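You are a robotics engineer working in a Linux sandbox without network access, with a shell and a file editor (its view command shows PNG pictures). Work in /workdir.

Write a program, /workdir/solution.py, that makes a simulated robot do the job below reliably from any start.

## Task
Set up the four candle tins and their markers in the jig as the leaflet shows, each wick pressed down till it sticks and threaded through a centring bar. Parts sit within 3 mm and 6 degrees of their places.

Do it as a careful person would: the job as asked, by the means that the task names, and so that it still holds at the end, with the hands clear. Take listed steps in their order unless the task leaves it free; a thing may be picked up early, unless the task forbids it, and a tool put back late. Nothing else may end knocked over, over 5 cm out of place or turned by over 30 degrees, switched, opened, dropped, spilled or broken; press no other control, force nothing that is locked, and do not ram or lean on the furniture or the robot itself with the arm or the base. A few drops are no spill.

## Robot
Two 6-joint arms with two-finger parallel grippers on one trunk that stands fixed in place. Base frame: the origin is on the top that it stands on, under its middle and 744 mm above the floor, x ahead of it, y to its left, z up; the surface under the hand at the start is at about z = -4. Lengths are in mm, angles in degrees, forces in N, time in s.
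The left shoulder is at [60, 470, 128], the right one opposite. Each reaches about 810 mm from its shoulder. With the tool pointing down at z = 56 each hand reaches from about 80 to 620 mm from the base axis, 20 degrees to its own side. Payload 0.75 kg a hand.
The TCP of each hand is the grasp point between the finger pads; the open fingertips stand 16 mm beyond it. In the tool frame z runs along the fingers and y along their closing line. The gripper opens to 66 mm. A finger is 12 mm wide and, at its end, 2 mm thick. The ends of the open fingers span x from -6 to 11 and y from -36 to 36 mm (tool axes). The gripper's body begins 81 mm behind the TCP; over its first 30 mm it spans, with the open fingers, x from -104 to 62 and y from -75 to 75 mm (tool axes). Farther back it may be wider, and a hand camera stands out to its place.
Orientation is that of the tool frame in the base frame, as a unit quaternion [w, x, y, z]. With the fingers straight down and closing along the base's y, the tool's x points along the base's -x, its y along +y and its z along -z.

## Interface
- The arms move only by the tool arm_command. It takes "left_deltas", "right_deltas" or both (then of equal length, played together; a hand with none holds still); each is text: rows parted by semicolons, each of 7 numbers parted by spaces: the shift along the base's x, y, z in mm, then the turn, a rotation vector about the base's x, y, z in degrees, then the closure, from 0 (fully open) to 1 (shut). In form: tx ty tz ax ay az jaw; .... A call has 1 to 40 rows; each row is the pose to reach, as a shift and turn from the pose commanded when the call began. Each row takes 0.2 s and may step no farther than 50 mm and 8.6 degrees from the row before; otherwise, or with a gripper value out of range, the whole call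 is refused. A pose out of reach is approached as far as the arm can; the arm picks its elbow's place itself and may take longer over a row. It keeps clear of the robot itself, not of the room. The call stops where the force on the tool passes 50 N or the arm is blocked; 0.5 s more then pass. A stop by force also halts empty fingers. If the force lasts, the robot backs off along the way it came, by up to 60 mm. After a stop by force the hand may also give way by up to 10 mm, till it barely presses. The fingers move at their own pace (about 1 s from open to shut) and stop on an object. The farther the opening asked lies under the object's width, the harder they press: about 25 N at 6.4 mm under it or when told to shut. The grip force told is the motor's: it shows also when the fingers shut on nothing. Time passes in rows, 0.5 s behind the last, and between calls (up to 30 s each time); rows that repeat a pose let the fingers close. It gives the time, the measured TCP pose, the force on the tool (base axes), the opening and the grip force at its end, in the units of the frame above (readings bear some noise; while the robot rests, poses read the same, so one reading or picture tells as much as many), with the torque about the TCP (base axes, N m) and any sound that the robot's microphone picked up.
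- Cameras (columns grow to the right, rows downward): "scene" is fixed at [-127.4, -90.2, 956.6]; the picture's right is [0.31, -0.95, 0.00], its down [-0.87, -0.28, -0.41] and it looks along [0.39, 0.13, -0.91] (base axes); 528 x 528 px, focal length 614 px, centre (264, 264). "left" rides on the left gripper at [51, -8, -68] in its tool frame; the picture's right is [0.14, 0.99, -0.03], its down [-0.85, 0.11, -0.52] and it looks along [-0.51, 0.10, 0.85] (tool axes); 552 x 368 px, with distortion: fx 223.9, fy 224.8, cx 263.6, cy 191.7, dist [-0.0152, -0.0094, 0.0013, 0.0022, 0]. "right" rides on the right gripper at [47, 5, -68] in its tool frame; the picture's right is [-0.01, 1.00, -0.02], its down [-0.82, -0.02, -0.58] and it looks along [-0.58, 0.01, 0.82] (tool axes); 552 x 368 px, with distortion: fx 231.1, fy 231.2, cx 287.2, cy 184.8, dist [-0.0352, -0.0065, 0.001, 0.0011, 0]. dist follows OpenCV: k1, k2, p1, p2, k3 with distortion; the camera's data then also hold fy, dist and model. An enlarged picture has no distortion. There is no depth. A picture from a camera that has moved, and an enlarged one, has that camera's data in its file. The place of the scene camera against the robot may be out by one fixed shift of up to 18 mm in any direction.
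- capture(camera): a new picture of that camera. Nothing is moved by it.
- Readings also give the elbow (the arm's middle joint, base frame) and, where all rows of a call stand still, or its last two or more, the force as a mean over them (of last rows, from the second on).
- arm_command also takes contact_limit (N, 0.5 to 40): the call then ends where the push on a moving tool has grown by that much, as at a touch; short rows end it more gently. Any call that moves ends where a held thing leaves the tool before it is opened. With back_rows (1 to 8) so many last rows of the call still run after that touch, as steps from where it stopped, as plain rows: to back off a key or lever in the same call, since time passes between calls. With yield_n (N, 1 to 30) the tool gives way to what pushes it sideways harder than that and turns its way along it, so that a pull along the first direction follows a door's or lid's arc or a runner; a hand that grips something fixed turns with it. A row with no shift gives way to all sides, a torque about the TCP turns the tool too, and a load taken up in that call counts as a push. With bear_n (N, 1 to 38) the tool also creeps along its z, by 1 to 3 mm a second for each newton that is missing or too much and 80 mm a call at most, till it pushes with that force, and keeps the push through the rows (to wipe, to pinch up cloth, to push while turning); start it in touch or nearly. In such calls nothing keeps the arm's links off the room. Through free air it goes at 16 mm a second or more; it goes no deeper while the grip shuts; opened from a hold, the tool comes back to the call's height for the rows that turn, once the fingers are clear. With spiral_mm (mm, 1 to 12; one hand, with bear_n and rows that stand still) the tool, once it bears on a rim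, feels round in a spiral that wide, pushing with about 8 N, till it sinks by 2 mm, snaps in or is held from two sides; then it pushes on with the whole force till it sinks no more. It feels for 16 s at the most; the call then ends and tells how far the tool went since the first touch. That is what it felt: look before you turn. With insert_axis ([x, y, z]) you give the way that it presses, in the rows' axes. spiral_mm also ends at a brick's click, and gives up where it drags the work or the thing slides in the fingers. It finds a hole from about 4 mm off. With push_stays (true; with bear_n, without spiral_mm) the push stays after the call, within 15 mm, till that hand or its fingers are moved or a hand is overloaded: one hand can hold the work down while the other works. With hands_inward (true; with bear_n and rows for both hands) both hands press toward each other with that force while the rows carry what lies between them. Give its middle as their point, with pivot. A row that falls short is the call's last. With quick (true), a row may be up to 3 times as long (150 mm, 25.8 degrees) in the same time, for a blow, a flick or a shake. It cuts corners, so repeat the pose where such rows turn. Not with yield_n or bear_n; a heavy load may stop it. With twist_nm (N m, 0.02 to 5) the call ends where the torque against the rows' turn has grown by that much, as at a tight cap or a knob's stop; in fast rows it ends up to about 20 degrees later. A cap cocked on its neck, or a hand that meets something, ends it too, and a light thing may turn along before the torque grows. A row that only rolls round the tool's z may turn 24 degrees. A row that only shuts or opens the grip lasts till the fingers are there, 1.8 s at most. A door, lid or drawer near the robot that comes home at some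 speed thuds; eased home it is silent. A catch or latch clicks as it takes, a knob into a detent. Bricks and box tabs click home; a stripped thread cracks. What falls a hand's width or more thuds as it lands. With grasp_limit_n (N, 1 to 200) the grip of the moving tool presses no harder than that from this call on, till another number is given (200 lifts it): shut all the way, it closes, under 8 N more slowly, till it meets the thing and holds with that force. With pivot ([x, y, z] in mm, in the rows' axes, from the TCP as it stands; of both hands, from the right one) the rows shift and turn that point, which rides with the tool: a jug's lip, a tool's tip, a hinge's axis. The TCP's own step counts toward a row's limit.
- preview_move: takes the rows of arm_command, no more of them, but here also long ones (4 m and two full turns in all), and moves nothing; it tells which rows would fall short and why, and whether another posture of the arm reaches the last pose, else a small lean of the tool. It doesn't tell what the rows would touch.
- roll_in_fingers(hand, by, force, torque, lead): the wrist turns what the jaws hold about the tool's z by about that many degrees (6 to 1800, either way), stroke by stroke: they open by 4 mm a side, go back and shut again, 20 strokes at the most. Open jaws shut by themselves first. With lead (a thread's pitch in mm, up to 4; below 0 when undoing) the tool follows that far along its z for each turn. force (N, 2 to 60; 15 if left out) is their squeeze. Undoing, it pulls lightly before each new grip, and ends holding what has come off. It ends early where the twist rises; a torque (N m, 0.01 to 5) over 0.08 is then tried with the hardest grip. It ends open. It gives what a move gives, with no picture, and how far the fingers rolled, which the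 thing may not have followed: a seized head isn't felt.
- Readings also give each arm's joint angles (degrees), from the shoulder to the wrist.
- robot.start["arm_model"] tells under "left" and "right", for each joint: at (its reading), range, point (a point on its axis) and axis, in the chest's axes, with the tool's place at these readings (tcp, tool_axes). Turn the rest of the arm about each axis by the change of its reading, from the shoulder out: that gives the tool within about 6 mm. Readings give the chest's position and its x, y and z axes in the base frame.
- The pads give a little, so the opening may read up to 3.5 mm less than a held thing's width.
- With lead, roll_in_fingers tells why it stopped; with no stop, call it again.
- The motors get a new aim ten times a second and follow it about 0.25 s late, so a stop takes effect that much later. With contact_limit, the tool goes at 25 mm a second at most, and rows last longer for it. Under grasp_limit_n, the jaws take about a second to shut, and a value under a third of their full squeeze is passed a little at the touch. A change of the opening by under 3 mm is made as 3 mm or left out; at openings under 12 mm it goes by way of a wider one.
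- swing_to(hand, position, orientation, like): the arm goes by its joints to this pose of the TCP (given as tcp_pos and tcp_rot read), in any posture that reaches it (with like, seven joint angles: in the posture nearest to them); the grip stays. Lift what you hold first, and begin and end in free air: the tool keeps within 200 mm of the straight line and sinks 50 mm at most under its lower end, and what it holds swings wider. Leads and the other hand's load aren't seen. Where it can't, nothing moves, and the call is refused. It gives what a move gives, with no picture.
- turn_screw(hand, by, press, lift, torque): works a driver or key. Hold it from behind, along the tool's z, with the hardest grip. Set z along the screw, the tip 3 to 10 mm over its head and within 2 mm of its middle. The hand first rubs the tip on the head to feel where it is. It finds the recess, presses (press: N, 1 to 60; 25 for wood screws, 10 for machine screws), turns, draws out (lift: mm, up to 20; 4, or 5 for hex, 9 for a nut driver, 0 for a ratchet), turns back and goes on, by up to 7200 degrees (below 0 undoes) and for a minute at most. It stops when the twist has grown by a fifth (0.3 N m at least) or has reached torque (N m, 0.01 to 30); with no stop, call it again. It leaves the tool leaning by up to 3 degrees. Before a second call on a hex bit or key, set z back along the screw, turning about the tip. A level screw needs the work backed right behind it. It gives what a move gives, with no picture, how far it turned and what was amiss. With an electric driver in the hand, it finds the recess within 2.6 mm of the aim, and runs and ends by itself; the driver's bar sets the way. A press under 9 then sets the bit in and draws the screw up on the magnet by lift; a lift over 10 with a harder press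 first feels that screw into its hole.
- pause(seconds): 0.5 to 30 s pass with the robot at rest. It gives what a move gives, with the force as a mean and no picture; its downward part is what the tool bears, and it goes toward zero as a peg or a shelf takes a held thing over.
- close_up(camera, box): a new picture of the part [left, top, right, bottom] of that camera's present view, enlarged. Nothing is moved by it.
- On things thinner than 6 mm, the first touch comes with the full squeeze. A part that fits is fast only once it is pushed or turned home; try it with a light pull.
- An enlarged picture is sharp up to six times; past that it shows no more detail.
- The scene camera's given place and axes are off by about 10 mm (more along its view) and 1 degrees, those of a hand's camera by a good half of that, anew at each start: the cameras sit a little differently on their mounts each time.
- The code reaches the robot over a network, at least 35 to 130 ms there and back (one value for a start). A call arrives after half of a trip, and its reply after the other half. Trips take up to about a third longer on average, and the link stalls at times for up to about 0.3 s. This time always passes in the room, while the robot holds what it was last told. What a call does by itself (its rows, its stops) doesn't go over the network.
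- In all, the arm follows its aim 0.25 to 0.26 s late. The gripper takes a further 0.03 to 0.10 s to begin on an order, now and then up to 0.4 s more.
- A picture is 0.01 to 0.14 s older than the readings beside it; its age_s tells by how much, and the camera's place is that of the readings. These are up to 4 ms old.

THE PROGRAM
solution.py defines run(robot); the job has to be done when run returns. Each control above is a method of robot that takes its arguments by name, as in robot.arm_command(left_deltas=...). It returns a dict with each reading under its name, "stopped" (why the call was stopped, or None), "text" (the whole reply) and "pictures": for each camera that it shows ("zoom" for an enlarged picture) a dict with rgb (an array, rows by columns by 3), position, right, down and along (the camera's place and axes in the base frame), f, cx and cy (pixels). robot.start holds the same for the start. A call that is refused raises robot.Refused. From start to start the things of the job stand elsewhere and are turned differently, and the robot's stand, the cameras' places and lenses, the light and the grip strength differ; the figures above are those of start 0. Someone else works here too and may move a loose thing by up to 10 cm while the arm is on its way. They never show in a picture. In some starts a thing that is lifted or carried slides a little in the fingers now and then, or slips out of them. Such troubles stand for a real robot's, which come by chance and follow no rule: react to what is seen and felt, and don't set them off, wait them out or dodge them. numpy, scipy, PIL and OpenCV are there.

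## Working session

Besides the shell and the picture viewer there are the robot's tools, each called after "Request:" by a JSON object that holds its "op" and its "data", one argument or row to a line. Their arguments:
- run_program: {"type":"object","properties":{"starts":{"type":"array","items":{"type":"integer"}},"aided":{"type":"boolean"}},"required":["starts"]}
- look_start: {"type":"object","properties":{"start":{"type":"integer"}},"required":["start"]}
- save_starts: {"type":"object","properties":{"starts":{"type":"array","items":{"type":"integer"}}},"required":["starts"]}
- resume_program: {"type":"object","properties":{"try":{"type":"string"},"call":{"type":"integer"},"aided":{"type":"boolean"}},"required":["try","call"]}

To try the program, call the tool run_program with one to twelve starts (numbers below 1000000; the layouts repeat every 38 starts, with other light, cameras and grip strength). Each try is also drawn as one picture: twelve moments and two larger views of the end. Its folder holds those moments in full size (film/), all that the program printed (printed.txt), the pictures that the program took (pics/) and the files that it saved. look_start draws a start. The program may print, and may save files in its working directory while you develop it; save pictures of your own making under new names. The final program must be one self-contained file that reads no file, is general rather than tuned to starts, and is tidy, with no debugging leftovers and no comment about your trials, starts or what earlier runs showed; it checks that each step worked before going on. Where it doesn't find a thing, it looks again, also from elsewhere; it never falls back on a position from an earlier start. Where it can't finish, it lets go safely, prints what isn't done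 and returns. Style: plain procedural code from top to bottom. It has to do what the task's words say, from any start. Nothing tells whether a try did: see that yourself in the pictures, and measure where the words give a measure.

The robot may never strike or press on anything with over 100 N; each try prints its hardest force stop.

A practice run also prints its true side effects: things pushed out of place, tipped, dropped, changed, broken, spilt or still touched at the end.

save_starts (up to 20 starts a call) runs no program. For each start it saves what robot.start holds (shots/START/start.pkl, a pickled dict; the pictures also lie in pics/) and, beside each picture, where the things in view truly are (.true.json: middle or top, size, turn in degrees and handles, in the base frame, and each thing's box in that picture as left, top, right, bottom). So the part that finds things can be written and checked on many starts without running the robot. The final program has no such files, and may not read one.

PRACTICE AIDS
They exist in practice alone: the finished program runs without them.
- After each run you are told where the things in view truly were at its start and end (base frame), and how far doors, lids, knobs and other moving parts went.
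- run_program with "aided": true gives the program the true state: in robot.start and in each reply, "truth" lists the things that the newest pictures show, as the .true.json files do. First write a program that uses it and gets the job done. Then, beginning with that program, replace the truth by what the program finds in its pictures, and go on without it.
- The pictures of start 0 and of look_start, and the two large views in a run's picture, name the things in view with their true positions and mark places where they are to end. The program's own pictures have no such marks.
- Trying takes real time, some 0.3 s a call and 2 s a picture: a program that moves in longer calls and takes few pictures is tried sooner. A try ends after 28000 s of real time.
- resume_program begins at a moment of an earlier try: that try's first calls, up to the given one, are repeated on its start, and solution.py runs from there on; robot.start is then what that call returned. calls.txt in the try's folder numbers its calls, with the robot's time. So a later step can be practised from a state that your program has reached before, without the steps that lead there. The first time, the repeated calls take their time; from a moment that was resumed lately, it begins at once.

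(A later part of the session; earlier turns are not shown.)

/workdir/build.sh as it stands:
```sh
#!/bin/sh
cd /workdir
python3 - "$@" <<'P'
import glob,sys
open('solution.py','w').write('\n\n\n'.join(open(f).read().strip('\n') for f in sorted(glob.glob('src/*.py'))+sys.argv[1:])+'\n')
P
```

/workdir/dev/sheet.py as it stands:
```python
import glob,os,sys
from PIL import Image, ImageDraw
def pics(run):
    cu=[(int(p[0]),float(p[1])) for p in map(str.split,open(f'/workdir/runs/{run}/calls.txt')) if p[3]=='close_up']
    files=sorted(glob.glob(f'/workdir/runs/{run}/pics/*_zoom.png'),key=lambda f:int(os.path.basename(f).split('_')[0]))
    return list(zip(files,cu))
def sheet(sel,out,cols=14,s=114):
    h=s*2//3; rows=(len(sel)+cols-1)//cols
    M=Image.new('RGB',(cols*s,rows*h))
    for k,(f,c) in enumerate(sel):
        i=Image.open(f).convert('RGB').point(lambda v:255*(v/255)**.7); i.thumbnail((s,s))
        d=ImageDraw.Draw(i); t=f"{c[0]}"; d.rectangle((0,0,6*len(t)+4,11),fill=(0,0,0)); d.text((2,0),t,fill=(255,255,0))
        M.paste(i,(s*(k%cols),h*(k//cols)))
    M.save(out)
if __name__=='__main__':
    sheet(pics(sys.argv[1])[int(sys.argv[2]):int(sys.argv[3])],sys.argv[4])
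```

View /tmp/a.png

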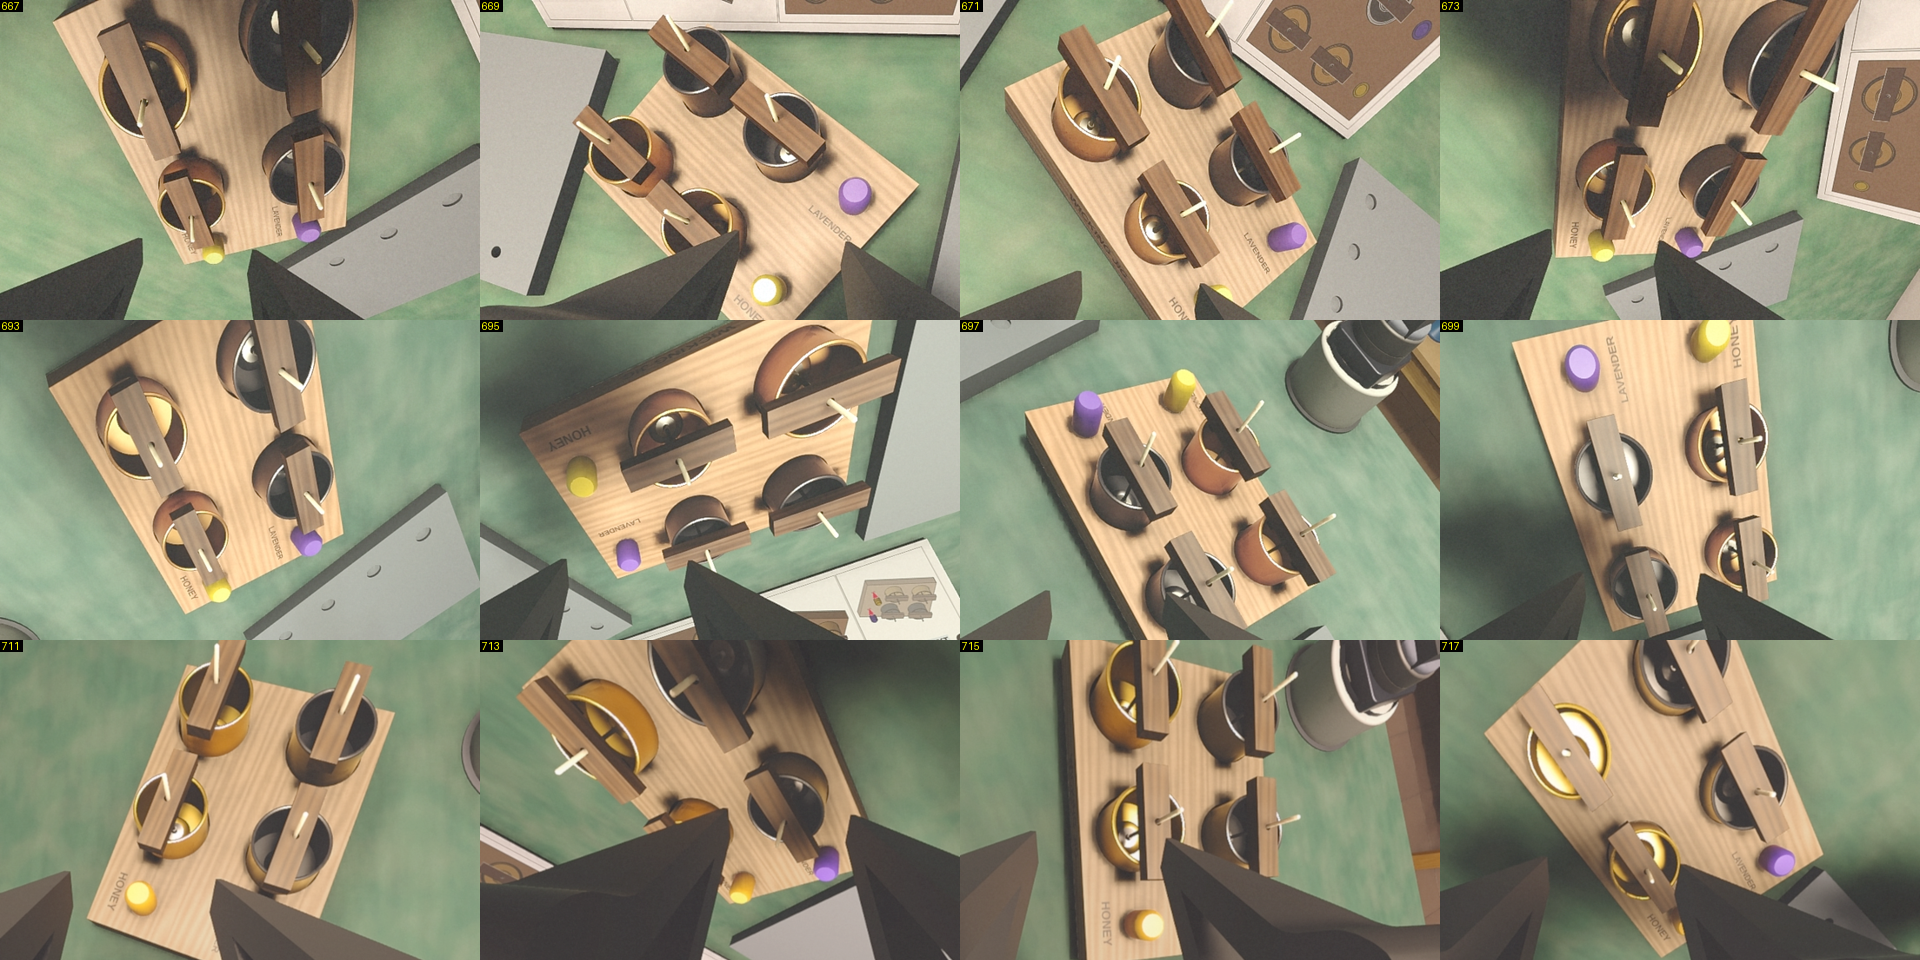

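```bash
cd /workdir && ./build.sh && diff dev/solution_021.py solution.py; python3 -m py_compile solution.py && awk 'length>120' solution.py | wc -l && md5sum solution.py && cp -r src /tmp/src_bak8
```

```text
1057,1058c1057,1059
<     """Whether a thing could be there: not in another, not one that is known already, and in the jig only from above."""
<     others = standing_solids("jig" if kind == "board" else "board", "leaflet", kind) + fixed_solids()[:1]
---
>     """Whether a thing could be there: not in another or the robot, not known already, in the jig only from above."""
>     table, *mounts = fixed_solids()
>     others = standing_solids("jig" if kind == "board" else "board", "leaflet", kind) + [table]
1061c1062
<     return (gaps(solids, others) > -6) & (gaps(core, standing_solids(kind)) > 0) & ~buried
---
>     return (gaps(solids, others) > -6) & (gaps(core, standing_solids(kind) + mounts) > 0) & ~buried
0
22c59a41c069cf6f7a748b3700c84b03  solution.py
```

Request:
{"op": "run_program", "data": {
  "starts": [3829,8019,12656,17370,22843,29533,34667,57013,89132,190023,342063,456031]
}}

```text
start 3829: the program ran to its end; ended at 1175 s after 703 calls; force stops 0; side effects: none; picture: runs/024_start3829/film.png
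truly, at the start (base frame, mm): wicking jig middle [250.0, 6.0, 13.0], turned -20.0 degrees; black candle tin middle [430.0, 425.0, 29.0], turned 17.0 degrees; black candle tin middle [381.0, 362.0, 37.0], turned 61.0 degrees; gold candle tin middle [452.0, 261.0, 37.0], turned -61.0 degrees; gold candle tin middle [365.0, 239.0, 37.0], turned 74.0 degrees; centring bar middle [182.0, -135.0, 7.0], turned -93.0 degrees; centring bar middle [475.0, -181.0, 24.0], turned -116.0 degrees; centring bar middle [473.0, -307.0, 20.0], turned 166.0 degrees; centring bar middle [414.0, -247.0, 24.0], turned -133.0 degrees; purple scent marker middle [200.0, 366.0, 17.0], turned -46.0 degrees; yellow scent marker middle [129.0, 333.0, 17.0], turned 114.0 degrees; tabbed wick middle [273.0, -154.0, 50.0], turned -11.0 degrees; tabbed wick middle [330.0, -163.0, 50.0], turned -16.0 degrees; tabbed wick middle [387.0, -172.0, 50.0], turned -111.0 degrees; tabbed wick middle [444.0, -181.0, 50.0], turned -179.0 degrees; tin board middle [375.0, 306.0, 8.0], turned -82.0 degrees
truly, at the end (base frame, mm): wicking jig middle [250.0, 6.0, 13.0], turned -20.0 degrees; black candle tin middle [201.0, 70.0, 37.0], turned -55.0 degrees; black candle tin middle [282.0, 41.0, 37.0], turned 56.0 degrees; gold candle tin middle [173.0, -13.0, 37.0], turned -168.0 degrees; gold candle tin middle [254.0, -40.0, 37.0], turned -23.0 degrees; centring bar middle [174.0, -12.0, 60.0], turned 163.0 degrees; centring bar middle [283.0, 40.0, 60.0], turned 160.0 degrees; centring bar middle [254.0, -41.0, 60.0], turned 160.0 degrees; centring bar middle [200.0, 70.0, 60.0], turned 160.0 degrees; purple scent marker middle [344.0, 18.0, 35.0], turned -27.0 degrees; yellow scent marker middle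 [315.0, -63.0, 35.0], turned -17.0 degrees; tabbed wick middle [254.0, -40.0, 56.0], turned 62.0 degrees; tabbed wick middle [282.0, 41.0, 56.0], turned -100.0 degrees; tabbed wick middle [201.0, 70.0, 56.0], turned -13.0 degrees; tabbed wick middle [173.0, -13.0, 56.0], turned 81.0 degrees; tin board middle [375.0, 306.0, 8.0], turned -82.0 degrees

start 8019: the program ran to its end; ended at 1375 s after 814 calls; force stops 0; side effects: none; picture: runs/024_start8019/film.png
truly, at the start (base frame, mm): wicking jig middle [275.0, 138.0, 10.0], turned -4.0 degrees; black candle tin middle [464.0, 471.0, 32.0], turned 42.0 degrees; black candle tin middle [337.0, 325.0, 32.0], turned 154.0 degrees; gold candle tin middle [329.0, 452.0, 32.0], turned 2.0 degrees; gold candle tin middle [415.0, 349.0, 32.0], turned -79.0 degrees; centring bar middle [239.0, -44.0, 3.0], turned 88.0 degrees; centring bar middle [372.0, -240.0, 8.0], turned 39.0 degrees; centring bar middle [414.0, 18.0, 4.0], turned -3.0 degrees; centring bar middle [492.0, -237.0, 3.0], turned 74.0 degrees; purple scent marker middle [199.0, 357.0, 13.0], turned -78.0 degrees; yellow scent marker middle [151.0, 363.0, 13.0], turned 26.0 degrees; tabbed wick middle [282.0, -69.0, 46.0], turned -64.0 degrees; tabbed wick middle [338.0, -71.0, 46.0], turned 85.0 degrees; tabbed wick middle [394.0, -72.0, 46.0], turned 41.0 degrees; tabbed wick middle [450.0, -73.0, 46.0], turned -47.0 degrees; tin board middle [353.0, 380.0, 4.0], turned -87.0 degrees
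truly, at the end (base frame, mm): wicking jig middle [275.0, 138.0, 10.0], turned -4.0 degrees; black candle tin middle [213.0, 184.0, 32.0], turned 129.0 degrees; black candle tin middle [298.0, 178.0, 32.0], turned -171.0 degrees; gold candle tin middle [207.0, 100.0, 32.0], turned -20.0 degrees; gold candle tin middle [291.0, 94.0, 32.0], turned -47.0 degrees; centring bar middle [298.0, 178.0, 55.0], turned -4.0 degrees; centring bar middle [291.0, 94.0, 55.0], turned 176.0 degrees; centring bar middle [207.0, 100.0, 55.0], turned -4.0 degrees; centring bar middle [213.0, 185.0, 55.0], turned 176.0 degrees; purple scent marker middle [361.0, 174.0, 31.0], turned -41.0 degrees; yellow scent marker middle [354.0, 90.0, 31.0], turned 73.0 degrees; tabbed wick middle [298.0, 178.0, 51.0], turned -118.0 degrees; tabbed wick middle [213.0, 184.0, 51.0], turned 102.0 degrees; tabbed wick middle [291.0, 94.0, 51.0], turned -4.0 degrees; tabbed wick middle [207.0, 100.0, 51.0], turned -10.0 degrees; tin board middle [353.0, 380.0, 4.0], turned -87.0 degrees

start 12656: the program ran to its end; ended at 1126 s after 672 calls; force stops 0; side effects: none; picture: runs/024_start12656/film.png
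truly, at the start (base frame, mm): wicking jig middle [296.0, 35.0, 8.0], turned -119.0 degrees; black candle tin middle [416.0, 368.0, 31.0], turned 125.0 degrees; black candle tin middle [415.0, 213.0, 31.0], turned 90.0 degrees; gold candle tin middle [318.0, 354.0, 31.0], turned -176.0 degrees; gold candle tin middle [314.0, 255.0, 31.0], turned 110.0 degrees; centring bar middle [63.0, -217.0, 1.0], turned 158.0 degrees; centring bar middle [166.0, -334.0, 13.0], turned 120.0 degrees; centring bar middle [232.0, -253.0, 19.0], turned 2.0 degrees; centring bar middle [280.0, -303.0, 19.0], turned 12.0 degrees; purple scent marker middle [89.0, 280.0, 11.0], turned -155.0 degrees; tabbed wick middle [148.0, -177.0, 45.0], turned 166.0 degrees; tabbed wick middle [206.0, -185.0, 45.0], turned -129.0 degrees; tabbed wick middle [263.0, -192.0, 45.0], turned -44.0 degrees; tabbed wick middle [320.0, -200.0, 45.0], turned 174.0 degrees; wicking leaflet middle [549.0, -18.0, 126.0], turned -97.0 degrees; wick board middle [226.0, -248.0, 2.0], turned -98.0 degrees
truly, at the end (base frame, mm): wicking jig middle [296.0, 35.0, 8.0], turned -119.0 degrees; black candle tin middle [368.0, 73.0, 31.0], turned 143.0 degrees; black candle tin middle [325.0, -3.0, 31.0], turned 97.0 degrees; gold candle tin middle [292.0, 115.0, 31.0], turned 5.0 degrees; gold candle tin middle [249.0, 39.0, 31.0], turned -83.0 degrees; centring bar middle [292.0, 116.0, 54.0], turned 61.0 degrees; centring bar middle [325.0, -3.0, 54.0], turned -119.0 degrees; centring bar middle [249.0, 39.0, 54.0], turned 61.0 degrees; centring bar middle [367.0, 73.0, 54.0], turned 61.0 degrees; purple scent marker middle [293.0, -61.0, 30.0], turned -73.0 degrees; yellow scent marker middle [217.0,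 -19.0, 30.0], turned 29.0 degrees; tabbed wick middle [368.0, 73.0, 50.0], turned 120.0 degrees; tabbed wick middle [325.0, -3.0, 50.0], turned -167.0 degrees; tabbed wick middle [292.0, 115.0, 50.0], turned -81.0 degrees; tabbed wick middle [249.0, 39.0, 50.0], turned -176.0 degrees; tin board middle [344.0, 308.0, 2.0], turned -95.0 degrees

start 17370: the program ran to its end; ended at 1279 s after 718 calls; force stops 0; side effects: none; picture: runs/024_start17370/film.png
truly, at the start (base frame, mm): wicking jig middle [205.0, 82.0, 6.0], turned -92.0 degrees; black candle tin middle [261.0, 345.0, 30.0], turned -135.0 degrees; black candle tin middle [366.0, 372.0, 30.0], turned -91.0 degrees; gold candle tin middle [221.0, 277.0, 30.0], turned -103.0 degrees; gold candle tin middle [383.0, 294.0, 30.0], turned 73.0 degrees; centring bar middle [162.0, -230.0, 17.0], turned 15.0 degrees; centring bar middle [231.0, -319.0, 10.0], turned -58.0 degrees; centring bar middle [313.0, -294.0, 10.0], turned -83.0 degrees; centring bar middle [324.0, -191.0, 17.0], turned -148.0 degrees; purple scent marker middle [66.0, 269.0, 10.0], turned 28.0 degrees; yellow scent marker middle [16.0, 276.0, 10.0], turned 26.0 degrees; tabbed wick middle [172.0, -139.0, 44.0], turned 56.0 degrees; tabbed wick middle [232.0, -136.0, 44.0], turned -119.0 degrees; tabbed wick middle [291.0, -134.0, 44.0], turned 21.0 degrees; tabbed wick middle [351.0, -131.0, 44.0], turned -166.0 degrees; wicking leaflet middle [552.0, -23.0, 124.0], turned -95.0 degrees
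truly, at the end (base frame, mm): wicking jig middle [205.0, 82.0, 6.0], turned -92.0 degrees; black candle tin middle [250.0, 62.0, 30.0], turned -110.0 degrees; black candle tin middle [252.0, 152.0, 30.0], turned 102.0 degrees; gold candle tin middle [160.0, 64.0, 30.0], turned 76.0 degrees; gold candle tin middle [162.0, 154.0, 30.0], turned 9.0 degrees; centring bar middle [250.0, 61.0, 54.0], turned 88.0 degrees; centring bar middle [160.0, 64.0, 54.0], turned 89.0 degrees; centring bar middle [252.0, 153.0, 54.0], turned 88.0 degrees; centring bar middle [162.0, 154.0, 54.0], turned -92.0 degrees; purple scent marker middle [247.0, -7.0, 29.0], turned 21.0 degrees; yellow scent marker middle [158.0, -4.0, 29.0], turned 33.0 degrees; tabbed wick middle [252.0, 152.0, 50.0], turned -171.0 degrees; tabbed wick middle [162.0, 154.0, 50.0], turned 1.0 degrees; tabbed wick middle [160.0, 64.0, 50.0], turned -158.0 degrees; tabbed wick middle [250.0, 62.0, 50.0], turned 143.0 degrees; tin board middle [287.0, 309.0, 0.0], turned -93.0 degrees

start 22843: the program ran to its end; ended at 1239 s after 750 calls; force stops 0; side effects: none; picture: runs/024_start22843/film.png
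truly, at the start (base frame, mm): wicking jig middle [363.0, 56.0, 7.0], turned -90.0 degrees; black candle tin middle [422.0, 399.0, 30.0], turned 170.0 degrees; black candle tin middle [385.0, 277.0, 30.0], turned 88.0 degrees; gold candle tin middle [290.0, 387.0, 30.0], turned 34.0 degrees; gold candle tin middle [325.0, 250.0, 30.0], turned 40.0 degrees; centring bar middle [233.0, -235.0, 11.0], turned -10.0 degrees; centring bar middle [312.0, -228.0, 18.0], turned -123.0 degrees; centring bar middle [355.0, -277.0, 18.0], turned -93.0 degrees; centring bar middle [468.0, -265.0, 18.0], turned -134.0 degrees; purple scent marker middle [162.0, 270.0, 11.0], turned 25.0 degrees; yellow scent marker middle [171.0, 404.0, 11.0], turned 154.0 degrees; tabbed wick middle [264.0, -167.0, 43.0], turned -65.0 degrees; tabbed wick middle [320.0, -160.0, 43.0], turned -135.0 degrees; tabbed wick middle [375.0, -153.0, 43.0], turned 77.0 degrees; tabbed wick middle [431.0, -147.0, 43.0], turned 160.0 degrees; tin board middle [326.0, 308.0, 2.0], turned -86.0 degrees
truly, at the end (base frame, mm): wicking jig middle [363.0, 56.0, 7.0], turned -90.0 degrees; black candle tin middle [405.0, 122.0, 30.0], turned -1.0 degrees; black candle tin middle [405.0, 38.0, 30.0], turned 165.0 degrees; gold candle tin middle [321.0, 123.0, 30.0], turned -157.0 degrees; gold candle tin middle [320.0, 39.0, 30.0], turned -127.0 degrees; centring bar middle [405.0, 122.0, 52.0], turned -90.0 degrees; centring bar middle [404.0, 39.0, 52.0], turned -90.0 degrees; centring bar middle [320.0, 123.0, 52.0], turned -90.0 degrees; centring bar middle [320.0, 39.0, 52.0], turned -90.0 degrees; purple scent marker middle [405.0, -26.0, 28.0], turned -57.0 degrees; yellow scent marker middle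 [321.0, -26.0, 28.0], turned -84.0 degrees; tabbed wick middle [405.0, 122.0, 49.0], turned -128.0 degrees; tabbed wick middle [405.0, 38.0, 49.0], turned 149.0 degrees; tabbed wick middle [321.0, 123.0, 49.0], turned 141.0 degrees; tabbed wick middle [320.0, 39.0, 49.0], turned 67.0 degrees; tin board middle [326.0, 308.0, 2.0], turned -86.0 degrees

start 29533: the program ran to its end; ended at 1229 s after 729 calls; force stops 0; side effects: none; picture: runs/024_start29533/film.png
truly, at the start (base frame, mm): wicking jig middle [398.0, 85.0, 8.0], turned -67.0 degrees; black candle tin middle [438.0, 446.0, 31.0], turned -14.0 degrees; black candle tin middle [446.0, 313.0, 31.0], turned 81.0 degrees; gold candle tin middle [357.0, 405.0, 31.0], turned -63.0 degrees; gold candle tin middle [346.0, 342.0, 31.0], turned -108.0 degrees; centring bar middle [209.0, -189.0, 1.0], turned 100.0 degrees; centring bar middle [324.0, -220.0, 19.0], turned 39.0 degrees; centring bar middle [385.0, -151.0, 19.0], turned 6.0 degrees; centring bar middle [431.0, -209.0, 19.0], turned -176.0 degrees; purple scent marker middle [142.0, 352.0, 11.0], turned 179.0 degrees; yellow scent marker middle [226.0, 316.0, 11.0], turned -163.0 degrees; tabbed wick middle [287.0, -105.0, 44.0], turned 113.0 degrees; tabbed wick middle [344.0, -100.0, 44.0], turned -48.0 degrees; tabbed wick middle [400.0, -95.0, 44.0], turned 173.0 degrees; tabbed wick middle [457.0, -90.0, 44.0], turned 99.0 degrees; wick board middle [377.0, -156.0, 2.0], turned -85.0 degrees
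truly, at the end (base frame, mm): wicking jig middle [398.0, 85.0, 8.0], turned -67.0 degrees; black candle tin middle [445.0, 83.0, 31.0], turned -139.0 degrees; black candle tin middle [412.0, 163.0, 31.0], turned 82.0 degrees; gold candle tin middle [366.0, 51.0, 31.0], turned -162.0 degrees; gold candle tin middle [333.0, 131.0, 31.0], turned -146.0 degrees; centring bar middle [412.0, 162.0, 54.0], turned 113.0 degrees; centring bar middle [445.0, 83.0, 54.0], turned 113.0 degrees; centring bar middle [366.0, 52.0, 54.0], turned -67.0 degrees; centring bar middle [333.0, 130.0, 54.0], turned -68.0 degrees; purple scent marker middle [470.0, 25.0, 29.0], turned -11.0 degrees; yellow scent marker middle [391.0, -9.0, 29.0], turned -101.0 degrees; tabbed wick middle [412.0, 163.0, 50.0], turned -97.0 degrees; tabbed wick middle [445.0, 83.0, 50.0], turned -141.0 degrees; tabbed wick middle [333.0, 131.0, 50.0], turned -172.0 degrees; tabbed wick middle [366.0, 51.0, 50.0], turned 32.0 degrees; tin board middle [372.0, 370.0, 2.0], turned -80.0 degrees

start 34667: the program ran to its end; ended at 1308 s after 796 calls; force stops 0; side effects: none; picture: runs/024_start34667/film.png
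truly, at the start (base frame, mm): wicking jig middle [364.0, 103.0, 12.0], turned -175.0 degrees; black candle tin middle [446.0, 363.0, 17.0], turned 151.0 degrees; black candle tin middle [415.0, 241.0, 34.0], turned -110.0 degrees; gold candle tin middle [234.0, 414.0, 26.0], turned -126.0 degrees; gold candle tin middle [300.0, 259.0, 34.0], turned -40.0 degrees; centring bar middle [212.0, -142.0, 5.0], turned -87.0 degrees; centring bar middle [466.0, -210.0, 22.0], turned 171.0 degrees; centring bar middle [392.0, -259.0, 22.0], turned 80.0 degrees; centring bar middle [455.0, -282.0, 22.0], turned -101.0 degrees; purple scent marker middle [198.0, 155.0, 15.0], turned 145.0 degrees; yellow scent marker middle [76.0, 205.0, 15.0], turned -164.0 degrees; tabbed wick middle [281.0, -148.0, 48.0], turned 45.0 degrees; tabbed wick middle [338.0, -154.0, 48.0], turned 146.0 degrees; tabbed wick middle [395.0, -159.0, 48.0], turned 24.0 degrees; tabbed wick middle [452.0, -164.0, 48.0], turned 111.0 degrees; tin board middle [303.0, 305.0, 6.0], turned -87.0 degrees
truly, at the end (base frame, mm): wicking jig middle [364.0, 103.0, 12.0], turned -175.0 degrees; black candle tin middle [435.0, 66.0, 34.0], turned 12.0 degrees; black candle tin middle [349.0, 59.0, 34.0], turned -151.0 degrees; gold candle tin middle [343.0, 144.0, 34.0], turned -142.0 degrees; gold candle tin middle [428.0, 151.0, 34.0], turned -169.0 degrees; centring bar middle [427.0, 151.0, 57.0], turned 5.0 degrees; centring bar middle [342.0, 144.0, 57.0], turned 5.0 degrees; centring bar middle [349.0, 58.0, 57.0], turned 5.0 degrees; centring bar middle [435.0, 66.0, 57.0], turned -175.0 degrees; purple scent marker middle [284.0, 54.0, 33.0], turned -152.0 degrees; yellow scent marker middle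 [277.0, 139.0, 33.0], turned -41.0 degrees; tabbed wick middle [428.0, 151.0, 54.0], turned 0.0 degrees; tabbed wick middle [349.0, 59.0, 54.0], turned 121.0 degrees; tabbed wick middle [435.0, 66.0, 54.0], turned -16.0 degrees; tabbed wick middle [343.0, 144.0, 54.0], turned 59.0 degrees; tin board middle [303.0, 305.0, 6.0], turned -87.0 degrees

start 57013: the program ran to its end; ended at 1430 s after 792 calls; force stops 0; side effects: none; picture: runs/024_start57013/film.png
truly, at the start (base frame, mm): wicking jig middle [323.0, 104.0, 13.0], turned 152.0 degrees; black candle tin middle [299.0, 319.0, 37.0], turned 104.0 degrees; black candle tin middle [508.0, 377.0, 37.0], turned -157.0 degrees; gold candle tin middle [452.0, 270.0, 37.0], turned -119.0 degrees; gold candle tin middle [370.0, 325.0, 37.0], turned -3.0 degrees; centring bar middle [249.0, -152.0, 24.0], turned 92.0 degrees; centring bar middle [429.0, -187.0, 24.0], turned 141.0 degrees; centring bar middle [315.0, -243.0, 24.0], turned 162.0 degrees; centring bar middle [442.0, -283.0, 7.0], turned 150.0 degrees; purple scent marker middle [123.0, 316.0, 16.0], turned -146.0 degrees; yellow scent marker middle [299.0, 521.0, 9.0], turned -161.0 degrees; tabbed wick middle [272.0, -104.0, 51.0], turned 129.0 degrees; tabbed wick middle [331.0, -101.0, 51.0], turned -131.0 degrees; tabbed wick middle [391.0, -97.0, 51.0], turned -109.0 degrees; tabbed wick middle [451.0, -94.0, 51.0], turned 138.0 degrees; wick board middle [365.0, -161.0, 7.0], turned -87.0 degrees
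truly, at the end (base frame, mm): wicking jig middle [323.0, 104.0, 13.0], turned 152.0 degrees; black candle tin middle [365.0, 32.0, 37.0], turned -154.0 degrees; black candle tin middle [285.0, 73.0, 37.0], turned -96.0 degrees; gold candle tin middle [327.0, 153.0, 37.0], turned 28.0 degrees; gold candle tin middle [407.0, 111.0, 37.0], turned 120.0 degrees; centring bar middle [327.0, 153.0, 61.0], turned -27.0 degrees; centring bar middle [406.0, 112.0, 61.0], turned -28.0 degrees; centring bar middle [286.0, 73.0, 61.0], turned 153.0 degrees; centring bar middle [366.0, 31.0, 61.0], turned -27.0 degrees; purple scent marker middle [224.0, 105.0, 35.0], turned 76.0 degrees; yellow scent marker middle [267.0, 185.0, 35.0], turned 36.0 degrees; tabbed wick middle [327.0, 153.0, 57.0], turned 135.0 degrees; tabbed wick middle [407.0, 111.0, 57.0], turned -61.0 degrees; tabbed wick middle [285.0, 73.0, 57.0], turned -153.0 degrees; tabbed wick middle [365.0, 32.0, 57.0], turned 77.0 degrees; tin board middle [381.0, 339.0, 7.0], turned -94.0 degrees

start 89132: the program ran to its end; ended at 1286 s after 800 calls; force stops 0; side effects: none; picture: runs/024_start89132/film.png
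truly, at the start (base frame, mm): wicking jig middle [219.0, 38.0, 7.0], turned -8.0 degrees; black candle tin middle [336.0, 353.0, 30.0], turned 171.0 degrees; black candle tin middle [284.0, 264.0, 30.0], turned -149.0 degrees; gold candle tin middle [368.0, 250.0, 30.0], turned -28.0 degrees; gold candle tin middle [401.0, 356.0, 30.0], turned 121.0 degrees; centring bar middle [172.0, -235.0, 18.0], turned 82.0 degrees; centring bar middle [283.0, -242.0, 18.0], turned 58.0 degrees; centring bar middle [416.0, -123.0, 1.0], turned -75.0 degrees; centring bar middle [422.0, -243.0, 2.0], turned 75.0 degrees; purple scent marker middle [156.0, 317.0, 11.0], turned -154.0 degrees; yellow scent marker middle [170.0, 390.0, 11.0], turned -73.0 degrees; tabbed wick middle [206.0, -156.0, 43.0], turned 0.0 degrees; tabbed wick middle [261.0, -164.0, 43.0], turned -58.0 degrees; tabbed wick middle [316.0, -173.0, 43.0], turned 136.0 degrees; tabbed wick middle [371.0, -181.0, 43.0], turned -120.0 degrees; tin board middle [324.0, 316.0, 2.0], turned -97.0 degrees
truly, at the end (base frame, mm): wicking jig middle [219.0, 38.0, 7.0], turned -8.0 degrees; black candle tin middle [161.0, 88.0, 30.0], turned 93.0 degrees; black candle tin middle [244.0, 78.0, 30.0], turned -109.0 degrees; gold candle tin middle [231.0, -5.0, 30.0], turned 78.0 degrees; gold candle tin middle [148.0, 6.0, 30.0], turned 64.0 degrees; centring bar middle [161.0, 88.0, 52.0], turned 172.0 degrees; centring bar middle [244.0, 78.0, 52.0], turned -8.0 degrees; centring bar middle [231.0, -6.0, 52.0], turned -8.0 degrees; centring bar middle [148.0, 7.0, 52.0], turned -8.0 degrees; purple scent marker middle [306.0, 68.0, 28.0], turned -110.0 degrees; yellow scent marker middle [294.0, -15.0,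 28.0], turned -42.0 degrees; tabbed wick middle [244.0, 78.0, 48.0], turned -90.0 degrees; tabbed wick middle [231.0, -5.0, 48.0], turned -167.0 degrees; tabbed wick middle [161.0, 88.0, 48.0], turned 66.0 degrees; tabbed wick middle [148.0, 6.0, 48.0], turned -39.0 degrees; tin board middle [324.0, 316.0, 2.0], turned -97.0 degrees

start 190023: the program ran to its end; ended at 1129 s after 680 calls; force stops 0; side effects: none; picture: runs/024_start190023/film.png
truly, at the start (base frame, mm): wicking jig middle [321.0, -13.0, 11.0], turned -1.0 degrees; black candle tin middle [439.0, 394.0, 34.0], turned 65.0 degrees; black candle tin middle [470.0, 218.0, 17.0], turned -138.0 degrees; gold candle tin middle [329.0, 298.0, 34.0], turned -126.0 degrees; gold candle tin middle [331.0, 244.0, 34.0], turned -164.0 degrees; centring bar middle [183.0, -210.0, 5.0], turned -69.0 degrees; centring bar middle [472.0, -301.0, 5.0], turned 92.0 degrees; centring bar middle [398.0, -285.0, 21.0], turned -166.0 degrees; centring bar middle [315.0, -289.0, 21.0], turned 90.0 degrees; purple scent marker middle [106.0, 320.0, 14.0], turned -70.0 degrees; yellow scent marker middle [190.0, 264.0, 14.0], turned 154.0 degrees; tabbed wick middle [260.0, -172.0, 47.0], turned 153.0 degrees; tabbed wick middle [316.0, -173.0, 47.0], turned -10.0 degrees; tabbed wick middle [372.0, -173.0, 47.0], turned -137.0 degrees; tabbed wick middle [428.0, -174.0, 47.0], turned 177.0 degrees; wick board middle [344.0, -231.0, 6.0], turned -91.0 degrees
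truly, at the end (base frame, mm): wicking jig middle [321.0, -13.0, 11.0], turned -1.0 degrees; black candle tin middle [257.0, 31.0, 34.0], turned -28.0 degrees; black candle tin middle [341.0, 30.0, 34.0], turned -59.0 degrees; gold candle tin middle [255.0, -53.0, 34.0], turned 154.0 degrees; gold candle tin middle [340.0, -55.0, 34.0], turned -138.0 degrees; centring bar middle [340.0, -55.0, 56.0], turned -1.0 degrees; centring bar middle [256.0, -53.0, 56.0], turned 179.0 degrees; centring bar middle [258.0, 31.0, 56.0], turned -1.0 degrees; centring bar middle [342.0, 30.0, 56.0], turned 179.0 degrees; purple scent marker middle [404.0, 28.0, 32.0], turned 38.0 degrees; yellow scent marker middle [402.0, -56.0, 32.0], turned -46.0 degrees; tabbed wick middle [340.0, -55.0, 52.0], turned 20.0 degrees; tabbed wick middle [255.0, -53.0, 52.0], turned -110.0 degrees; tabbed wick middle [341.0, 30.0, 52.0], turned -156.0 degrees; tabbed wick middle [257.0, 31.0, 52.0], turned 51.0 degrees; tin board middle [346.0, 330.0, 6.0], turned -84.0 degrees

start 342063: the program ran to its end; ended at 1200 s after 733 calls; force stops 0; side effects: none; picture: runs/024_start342063/film.png
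truly, at the start (base frame, mm): wicking jig middle [243.0, 25.0, 11.0], turned -169.0 degrees; black candle tin middle [451.0, 335.0, 35.0], turned 66.0 degrees; black candle tin middle [360.0, 358.0, 35.0], turned -166.0 degrees; gold candle tin middle [319.0, 261.0, 35.0], turned -36.0 degrees; gold candle tin middle [406.0, 229.0, 35.0], turned -85.0 degrees; centring bar middle [258.0, -142.0, 22.0], turned 2.0 degrees; centring bar middle [328.0, -318.0, 15.0], turned -74.0 degrees; centring bar middle [401.0, -301.0, 22.0], turned 51.0 degrees; centring bar middle [481.0, -245.0, 15.0], turned -14.0 degrees; purple scent marker middle [180.0, 380.0, 15.0], turned 172.0 degrees; yellow scent marker middle [168.0, 338.0, 15.0], turned -163.0 degrees; tabbed wick middle [262.0, -159.0, 48.0], turned 178.0 degrees; tabbed wick middle [320.0, -159.0, 48.0], turned 73.0 degrees; tabbed wick middle [379.0, -159.0, 48.0], turned 131.0 degrees; tabbed wick middle [438.0, -158.0, 48.0], turned 107.0 degrees; tin board middle [331.0, 298.0, 5.0], turned -93.0 degrees
truly, at the end (base frame, mm): wicking jig middle [243.0, 25.0, 11.0], turned -169.0 degrees; black candle tin middle [319.0, -5.0, 35.0], turned -12.0 degrees; black candle tin middle [233.0, -21.0, 35.0], turned 169.0 degrees; gold candle tin middle [303.0, 82.0, 35.0], turned 127.0 degrees; gold candle tin middle [217.0, 65.0, 35.0], turned -120.0 degrees; centring bar middle [303.0, 81.0, 58.0], turned -169.0 degrees; centring bar middle [320.0, -4.0, 58.0], turned 11.0 degrees; centring bar middle [216.0, 66.0, 58.0], turned -169.0 degrees; centring bar middle [233.0, -21.0, 58.0], turned 11.0 degrees; purple scent marker middle [167.0, -34.0, 33.0], turned 53.0 degrees; yellow scent marker middle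 [151.0, 52.0, 33.0], turned 80.0 degrees; tabbed wick middle [233.0, -21.0, 54.0], turned -39.0 degrees; tabbed wick middle [303.0, 82.0, 54.0], turned 50.0 degrees; tabbed wick middle [217.0, 65.0, 54.0], turned 70.0 degrees; tin board middle [331.0, 298.0, 5.0], turned -93.0 degrees; wick board middle [350.0, -219.0, 5.0], turned -90.0 degrees

start 456031: the program ran to its end; ended at 1259 s after 737 calls; force stops 0; side effects: none; picture: runs/024_start456031/film.png
truly, at the start (base frame, mm): wicking jig middle [366.0, 73.0, 13.0], turned -91.0 degrees; black candle tin middle [405.0, 439.0, 27.0], turned -19.0 degrees; black candle tin middle [350.0, 340.0, 36.0], turned -86.0 degrees; gold candle tin middle [299.0, 439.0, 19.0], turned 149.0 degrees; gold candle tin middle [412.0, 264.0, 36.0], turned -117.0 degrees; centring bar middle [215.0, -233.0, 11.0], turned 41.0 degrees; centring bar middle [348.0, -259.0, 23.0], turned -95.0 degrees; centring bar middle [487.0, -78.0, 7.0], turned 117.0 degrees; centring bar middle [434.0, -266.0, 23.0], turned 9.0 degrees; purple scent marker middle [21.0, 245.0, 16.0], turned -76.0 degrees; yellow scent marker middle [137.0, 238.0, 16.0], turned 28.0 degrees; tabbed wick middle [272.0, -133.0, 49.0], turned -131.0 degrees; tabbed wick middle [328.0, -132.0, 49.0], turned -30.0 degrees; tabbed wick middle [385.0, -131.0, 49.0], turned 19.0 degrees; tabbed wick middle [441.0, -130.0, 49.0], turned 30.0 degrees; tin board middle [319.0, 323.0, 7.0], turned -88.0 degrees
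truly, at the end (base frame, mm): wicking jig middle [366.0, 73.0, 13.0], turned -91.0 degrees; black candle tin middle [409.0, 138.0, 36.0], turned 156.0 degrees; black candle tin middle [409.0, 54.0, 36.0], turned -85.0 degrees; gold candle tin middle [325.0, 140.0, 36.0], turned -42.0 degrees; gold candle tin middle [324.0, 55.0, 36.0], turned -132.0 degrees; centring bar middle [324.0, 141.0, 58.0], turned -91.0 degrees; centring bar middle [409.0, 138.0, 58.0], turned -91.0 degrees; centring bar middle [325.0, 55.0, 58.0], turned -91.0 degrees; centring bar middle [409.0, 55.0, 58.0], turned 89.0 degrees; purple scent marker middle [407.0, -10.0, 34.0], turned -122.0 degrees; yellow scent marker middle [323.0, -9.0, 34.0], turned 72.0 degrees; tabbed wick middle [409.0, 54.0, 54.0], turned -89.0 degrees; tabbed wick middle [409.0, 138.0, 54.0], turned -54.0 degrees; tabbed wick middle [324.0, 55.0, 54.0], turned 37.0 degrees; tabbed wick middle [325.0, 140.0, 54.0], turned -18.0 degrees; tin board middle [319.0, 323.0, 7.0], turned -88.0 degrees
```

```bash
cd /workdir
cat > dev/truth024.py <<'E'
import numpy as np
from scipy.optimize import linear_sum_assignment as lsa
# jig x y z yaw | z of tins, bars, markers, wicks | xy of black x2, gold x2, bars x4, purple, yellow | bar turns   (listed wicks share their tins' xy)
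D={3829:"250 6 13 -20|37 60 35 56|201 70 282 41 173 -13 254 -40 174 -12 283 40 254 -41 200 70 344 18 315 -63|163 160 160 160",
8019:"275 138 10 -4|32 55 31 51|213 184 298 178 207 100 291 94 298 178 291 94 207 100 213 185 361 174 354 90|-4 176 -4 176",
12656:"296 35 8 -119|31 54 30 50|368 73 325 -3 292 115 249 39 292 116 325 -3 249 39 367 73 293 -61 217 -19|61 -119 61 61",
17370:"205 82 6 -92|30 54 29 50|250 62 252 152 160 64 162 154 250 61 160 64 252 153 162 154 247 -7 158 -4|88 89 88 -92",
22843:"363 56 7 -90|30 52 28 49|405 122 405 38 321 123 320 39 405 122 404 39 320 123 320 39 405 -26 321 -26|-90 -90 -90 -90",
29533:"398 85 8 -67|31 54 29 50|445 83 412 163 366 51 333 131 412 162 445 83 366 52 333 130 470 25 391 -9|113 113 -67 -68",
34667:"364 103 12 -175|34 57 33 54|435 66 349 59 343 144 428 151 427 151 342 144 349 58 435 66 284 54 277 139|5 5 5 -175",
57013:"323 104 13 152|37 61 35 57|365 32 285 73 327 153 407 111 327 153 406 112 286 73 366 31 224 105 267 185|-27 -28 153 -27",
89132:"219 38 7 -8|30 52 28 48|161 88 244 78 231 -5 148 6 161 88 244 78 231 -6 148 7 306 68 294 -15|172 -8 -8 -8",
190023:"321 -13 11 -1|34 56 32 52|257 31 341 30 255 -53 340 -55 340 -55 256 -53 258 31 342 30 404 28 402 -56|-1 179 -1 179",
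342063:"243 25 11 -169|35 58 33 54|319 -5 233 -21 303 82 217 65 303 81 320 -4 216 66 233 -21 167 -34 151 52|-169 11 -169 11",
456031:"366 73 13 -91|36 58 34 54|409 138 409 54 325 140 324 55 324 141 409 138 325 55 409 55 407 -10 323 -9|-91 -91 -91 89"}
PK=[(-70,45),(20,45),(-70,-45),(20,-45)]; S=np.array(PK+PK+[(88,45),(88,-45)],float)
for n,t in D.items():
    j,z,xy,b=[np.array(p.split(),float) for p in t.split('|')]; a=np.radians(j[3])
    L=(xy.reshape(-1,2)-j[:2])@np.array([[np.cos(a),-np.sin(a)],[np.sin(a),np.cos(a)]])
    for g in (slice(0,2),slice(2,4),slice(4,8)): L[g]=L[g][lsa(np.linalg.norm(S[g,None]-L[g],axis=2))[1]]
    s=(L*S).sum()/(S*S).sum(); d=np.linalg.norm(L-s*S,axis=1); dz=z-j[2]-s*(15+np.array([8.7,33,7.5,28.7]))
    print(n,f'scale {s:.3f} tin {np.hypot(d[:4].max(),dz[0]):.1f} wick {np.hypot(d[:4].max(),dz[3]):.1f} bar {np.hypot(d[4:8].max(),dz[1]):.1f} marker {np.hypot(d[8:].max(),dz[2]):.1f} bar turn {abs((b-j[3]+90)%180-90).max():.0f}')
E
python3 dev/truth024.py
python3 - <<'E'
import sys,glob,os; sys.path.insert(0,'dev')
from sheet import *
last=[]; odd=[]
for d in sorted(glob.glob('runs/024_start*'),key=lambda d:int(d.split('start')[1])):
    r=os.path.basename(d); P=pics(r); c=[p[1][0] for p in P]
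    # a plain placing is: 1 picture before the grip, pairs while held, 3 pictures after
    toks=[];i=0
    while i<len(c):
        pair=i+1<len(c) and c[i+1]==c[i]+1; k='P' if pair else 's'
        if toks and toks[-1][0]==k: toks[-1][1]+=1
        else: toks.append([k,1,i])
        i+=1+pair
    sw=[l.split()[0] for l in open(d+'/calls.txt') if 'swing_to' in l][2:]
    print(r[9:],len(P),'broken off',sw,'printed',os.path.getsize(d+'/printed.txt'),' '.join(f'{k}{n}' for k,n,_ in toks))
    last+= [(P[-3][0],(r[9:],)),(P[-1][0],(r[9:],))]
sheet(last,'/tmp/a.png',6,260)
E
```

```text
3829 scale 0.958 tin 2.1 wick 2.0 bar 2.1 marker 0.8 bar turn 3
8019 scale 0.937 tin 1.6 wick 1.6 bar 1.6 marker 0.8 bar turn 0
12656 scale 0.969 tin 1.3 wick 1.4 bar 1.5 marker 0.8 bar turn 0
17370 scale 1.003 tin 1.7 wick 1.7 bar 2.5 marker 1.4 bar turn 1
22843 scale 0.938 tin 2.1 wick 2.2 bar 2.1 marker 0.6 bar turn 0
29533 scale 0.950 tin 1.6 wick 1.6 bar 1.3 marker 0.6 bar turn 1
34667 scale 0.954 tin 1.9 wick 1.8 bar 1.1 marker 1.2 bar turn 0
57013 scale 1.003 tin 1.5 wick 1.5 bar 2.2 marker 0.9 bar turn 1
89132 scale 0.930 tin 1.7 wick 1.4 bar 1.6 marker 0.3 bar turn 0
190023 scale 0.932 tin 1.8 wick 1.5 bar 2.2 marker 0.6 bar turn 0
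342063 scale 0.979 tin 1.9 wick 1.7 bar 1.8 marker 1.0 bar turn 0
456031 scale 0.940 tin 1.4 wick 1.2 bar 1.9 marker 0.8 bar turn 0
3829 275 broken off [] printed 0 s99 P4 s4 P4 s4 P4 s4 P4 s4 P3 s4 P3 s4 P3 s4 P3 s4 P4 s4 P4 s15 P4 s4 P4 s4 P4 s4 P4 s3 P1 s4
8019 299 broken off [] printed 0 s99 P4 s4 P4 s15 P4 s4 P4 s4 P3 s4 P3 s4 P3 s4 P3 s4 P4 s4 P3 s4 P4 s4 P4 s4 P3 s4 P4 s4 P4 s4 P6 s3 P1 s4
12656 265 broken off [] printed 0 s100 P4 s4 P4 s4 P4 s4 P4 s4 P3 s4 P3 s4 P3 s4 P3 s4 P4 s4 P4 s4 P4 s4 P4 s4 P4 s4 P4 s3 P1 s4
17370 285 broken off [] printed 0 s99 P4 s4 P4 s4 P4 s15 P4 s4 P3 s4 P3 s4 P3 s4 P3 s4 P4 s4 P4 s4 P4 s4 P3 s4 P4 s4 P4 s4 P4 s3 P1 s4
22843 275 broken off [] printed 0 s99 P4 s15 P4 s4 P4 s4 P4 s4 P3 s4 P3 s4 P3 s4 P3 s4 P4 s4 P4 s4 P4 s4 P4 s4 P4 s4 P4 s3 P1 s4
29533 276 broken off [] printed 0 s101 P4 s4 P4 s4 P4 s4 P4 s4 P3 s4 P3 s4 P3 s4 P3 s4 P4 s4 P3 s4 P4 s4 P4 s4 P4 s4 P4 s4 P4 s3 P1 s4
34667 291 broken off [] printed 0 s100 P4 s4 P4 s4 P7 s4 P4 s4 P3 s4 P3 s4 P3 s4 P3 s4 P4 s4 P3 s4 P4 s4 P4 s4 P4 s4 P3 s4 P4 s4 P4 s3 P1 s4
57013 305 broken off [] printed 0 s99 P4 s4 P4 s4 P4 s4 P4 s4 P3 s4 P3 s4 P3 s4 P3 s4 P4 s4 P3 s4 P4 s4 P3 s4 P4 s4 P3 s4 P4 s4 P4 s15 P4 s3 P1 s4
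89132 288 broken off [] printed 0 s99 P4 s4 P4 s4 P4 s4 P4 s4 P3 s4 P3 s4 P3 s4 P3 s4 P4 s4 P4 s4 P4 s8 P3 s4 P3 s4 P4 s4 P4 s4 P4 s3 P1 s4
190023 264 broken off [] printed 0 s99 P4 s4 P4 s4 P4 s4 P4 s4 P3 s4 P3 s4 P3 s4 P3 s4 P4 s4 P4 s4 P4 s4 P4 s4 P4 s4 P4 s3 P1 s4
342063 279 broken off [] printed 0 s100 P4 s4 P4 s4 P4 s4 P4 s4 P3 s4 P3 s4 P3 s4 P3 s15 P4 s4 P4 s4 P4 s4 P4 s4 P4 s4 P4 s3 P1 s7
456031 271 broken off [] printed 0 s102 P4 s4 P4 s4 P4 s4 P4 s4 P3 s4 P3 s8 P3 s4 P3 s4 P4 s4 P4 s4 P4 s4 P4 s4 P4 s4 P4 s3 P1 s4
```

View /tmp/a.png

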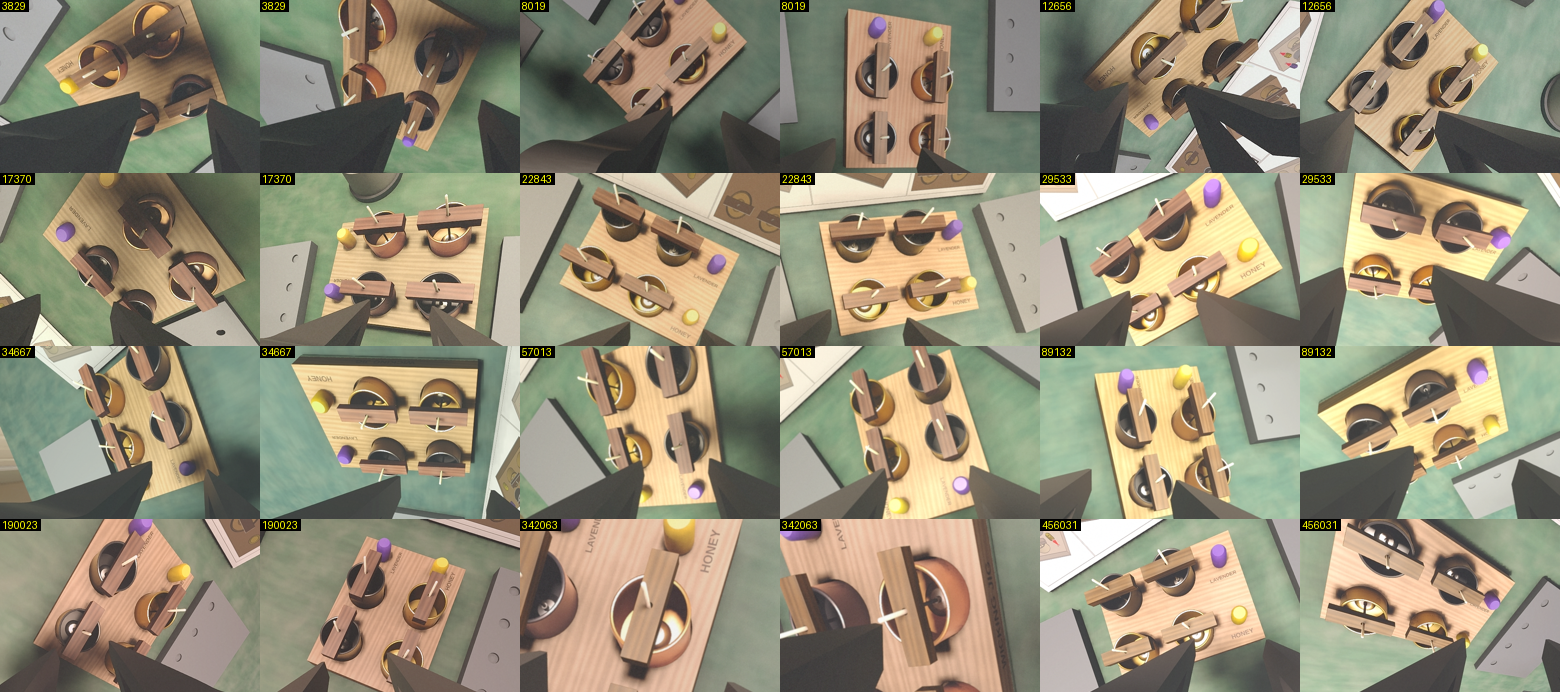

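```bash
cd /workdir
python3 - <<'E'
import sys,glob,os; sys.path.insert(0,'dev')
from sheet import *
sel=[]
for d in sorted(glob.glob('runs/024_start*'),key=lambda d:int(d.split('start')[1])):
    r=os.path.basename(d); P=pics(r); c=[p[1][0] for p in P]
    toks=[];i=0
    while i<len(c):
        pair=i+1<len(c) and c[i+1]==c[i]+1; k='P' if pair else 's'
        if toks and toks[-1][0]==k: toks[-1][1]+=1
        else: toks.append([k,1,i])
        i+=1+pair
    for k,n,i in toks[1:-1]:
        idx={('s',15):[3,4,5,7,9,11,12,14],('s',8):[3,4,5,6,7,9,11,15],('P',6):[2,4,5,6,8,9,11,13],('P',7):[2,4,5,6,7,10,12,15]}.get((k,n))
        if idx: sel+=[(P[i+j][0],(f'{r[9:]} c{c[i+j]}',)) for j in idx]
sheet(sel,'/tmp/a.png',8,180)
E
md5sum solution.py runs/024_start3829/solution.py
```

```text
22c59a41c069cf6f7a748b3700c84b03  solution.py
22c59a41c069cf6f7a748b3700c84b03  runs/024_start3829/solution.py
```

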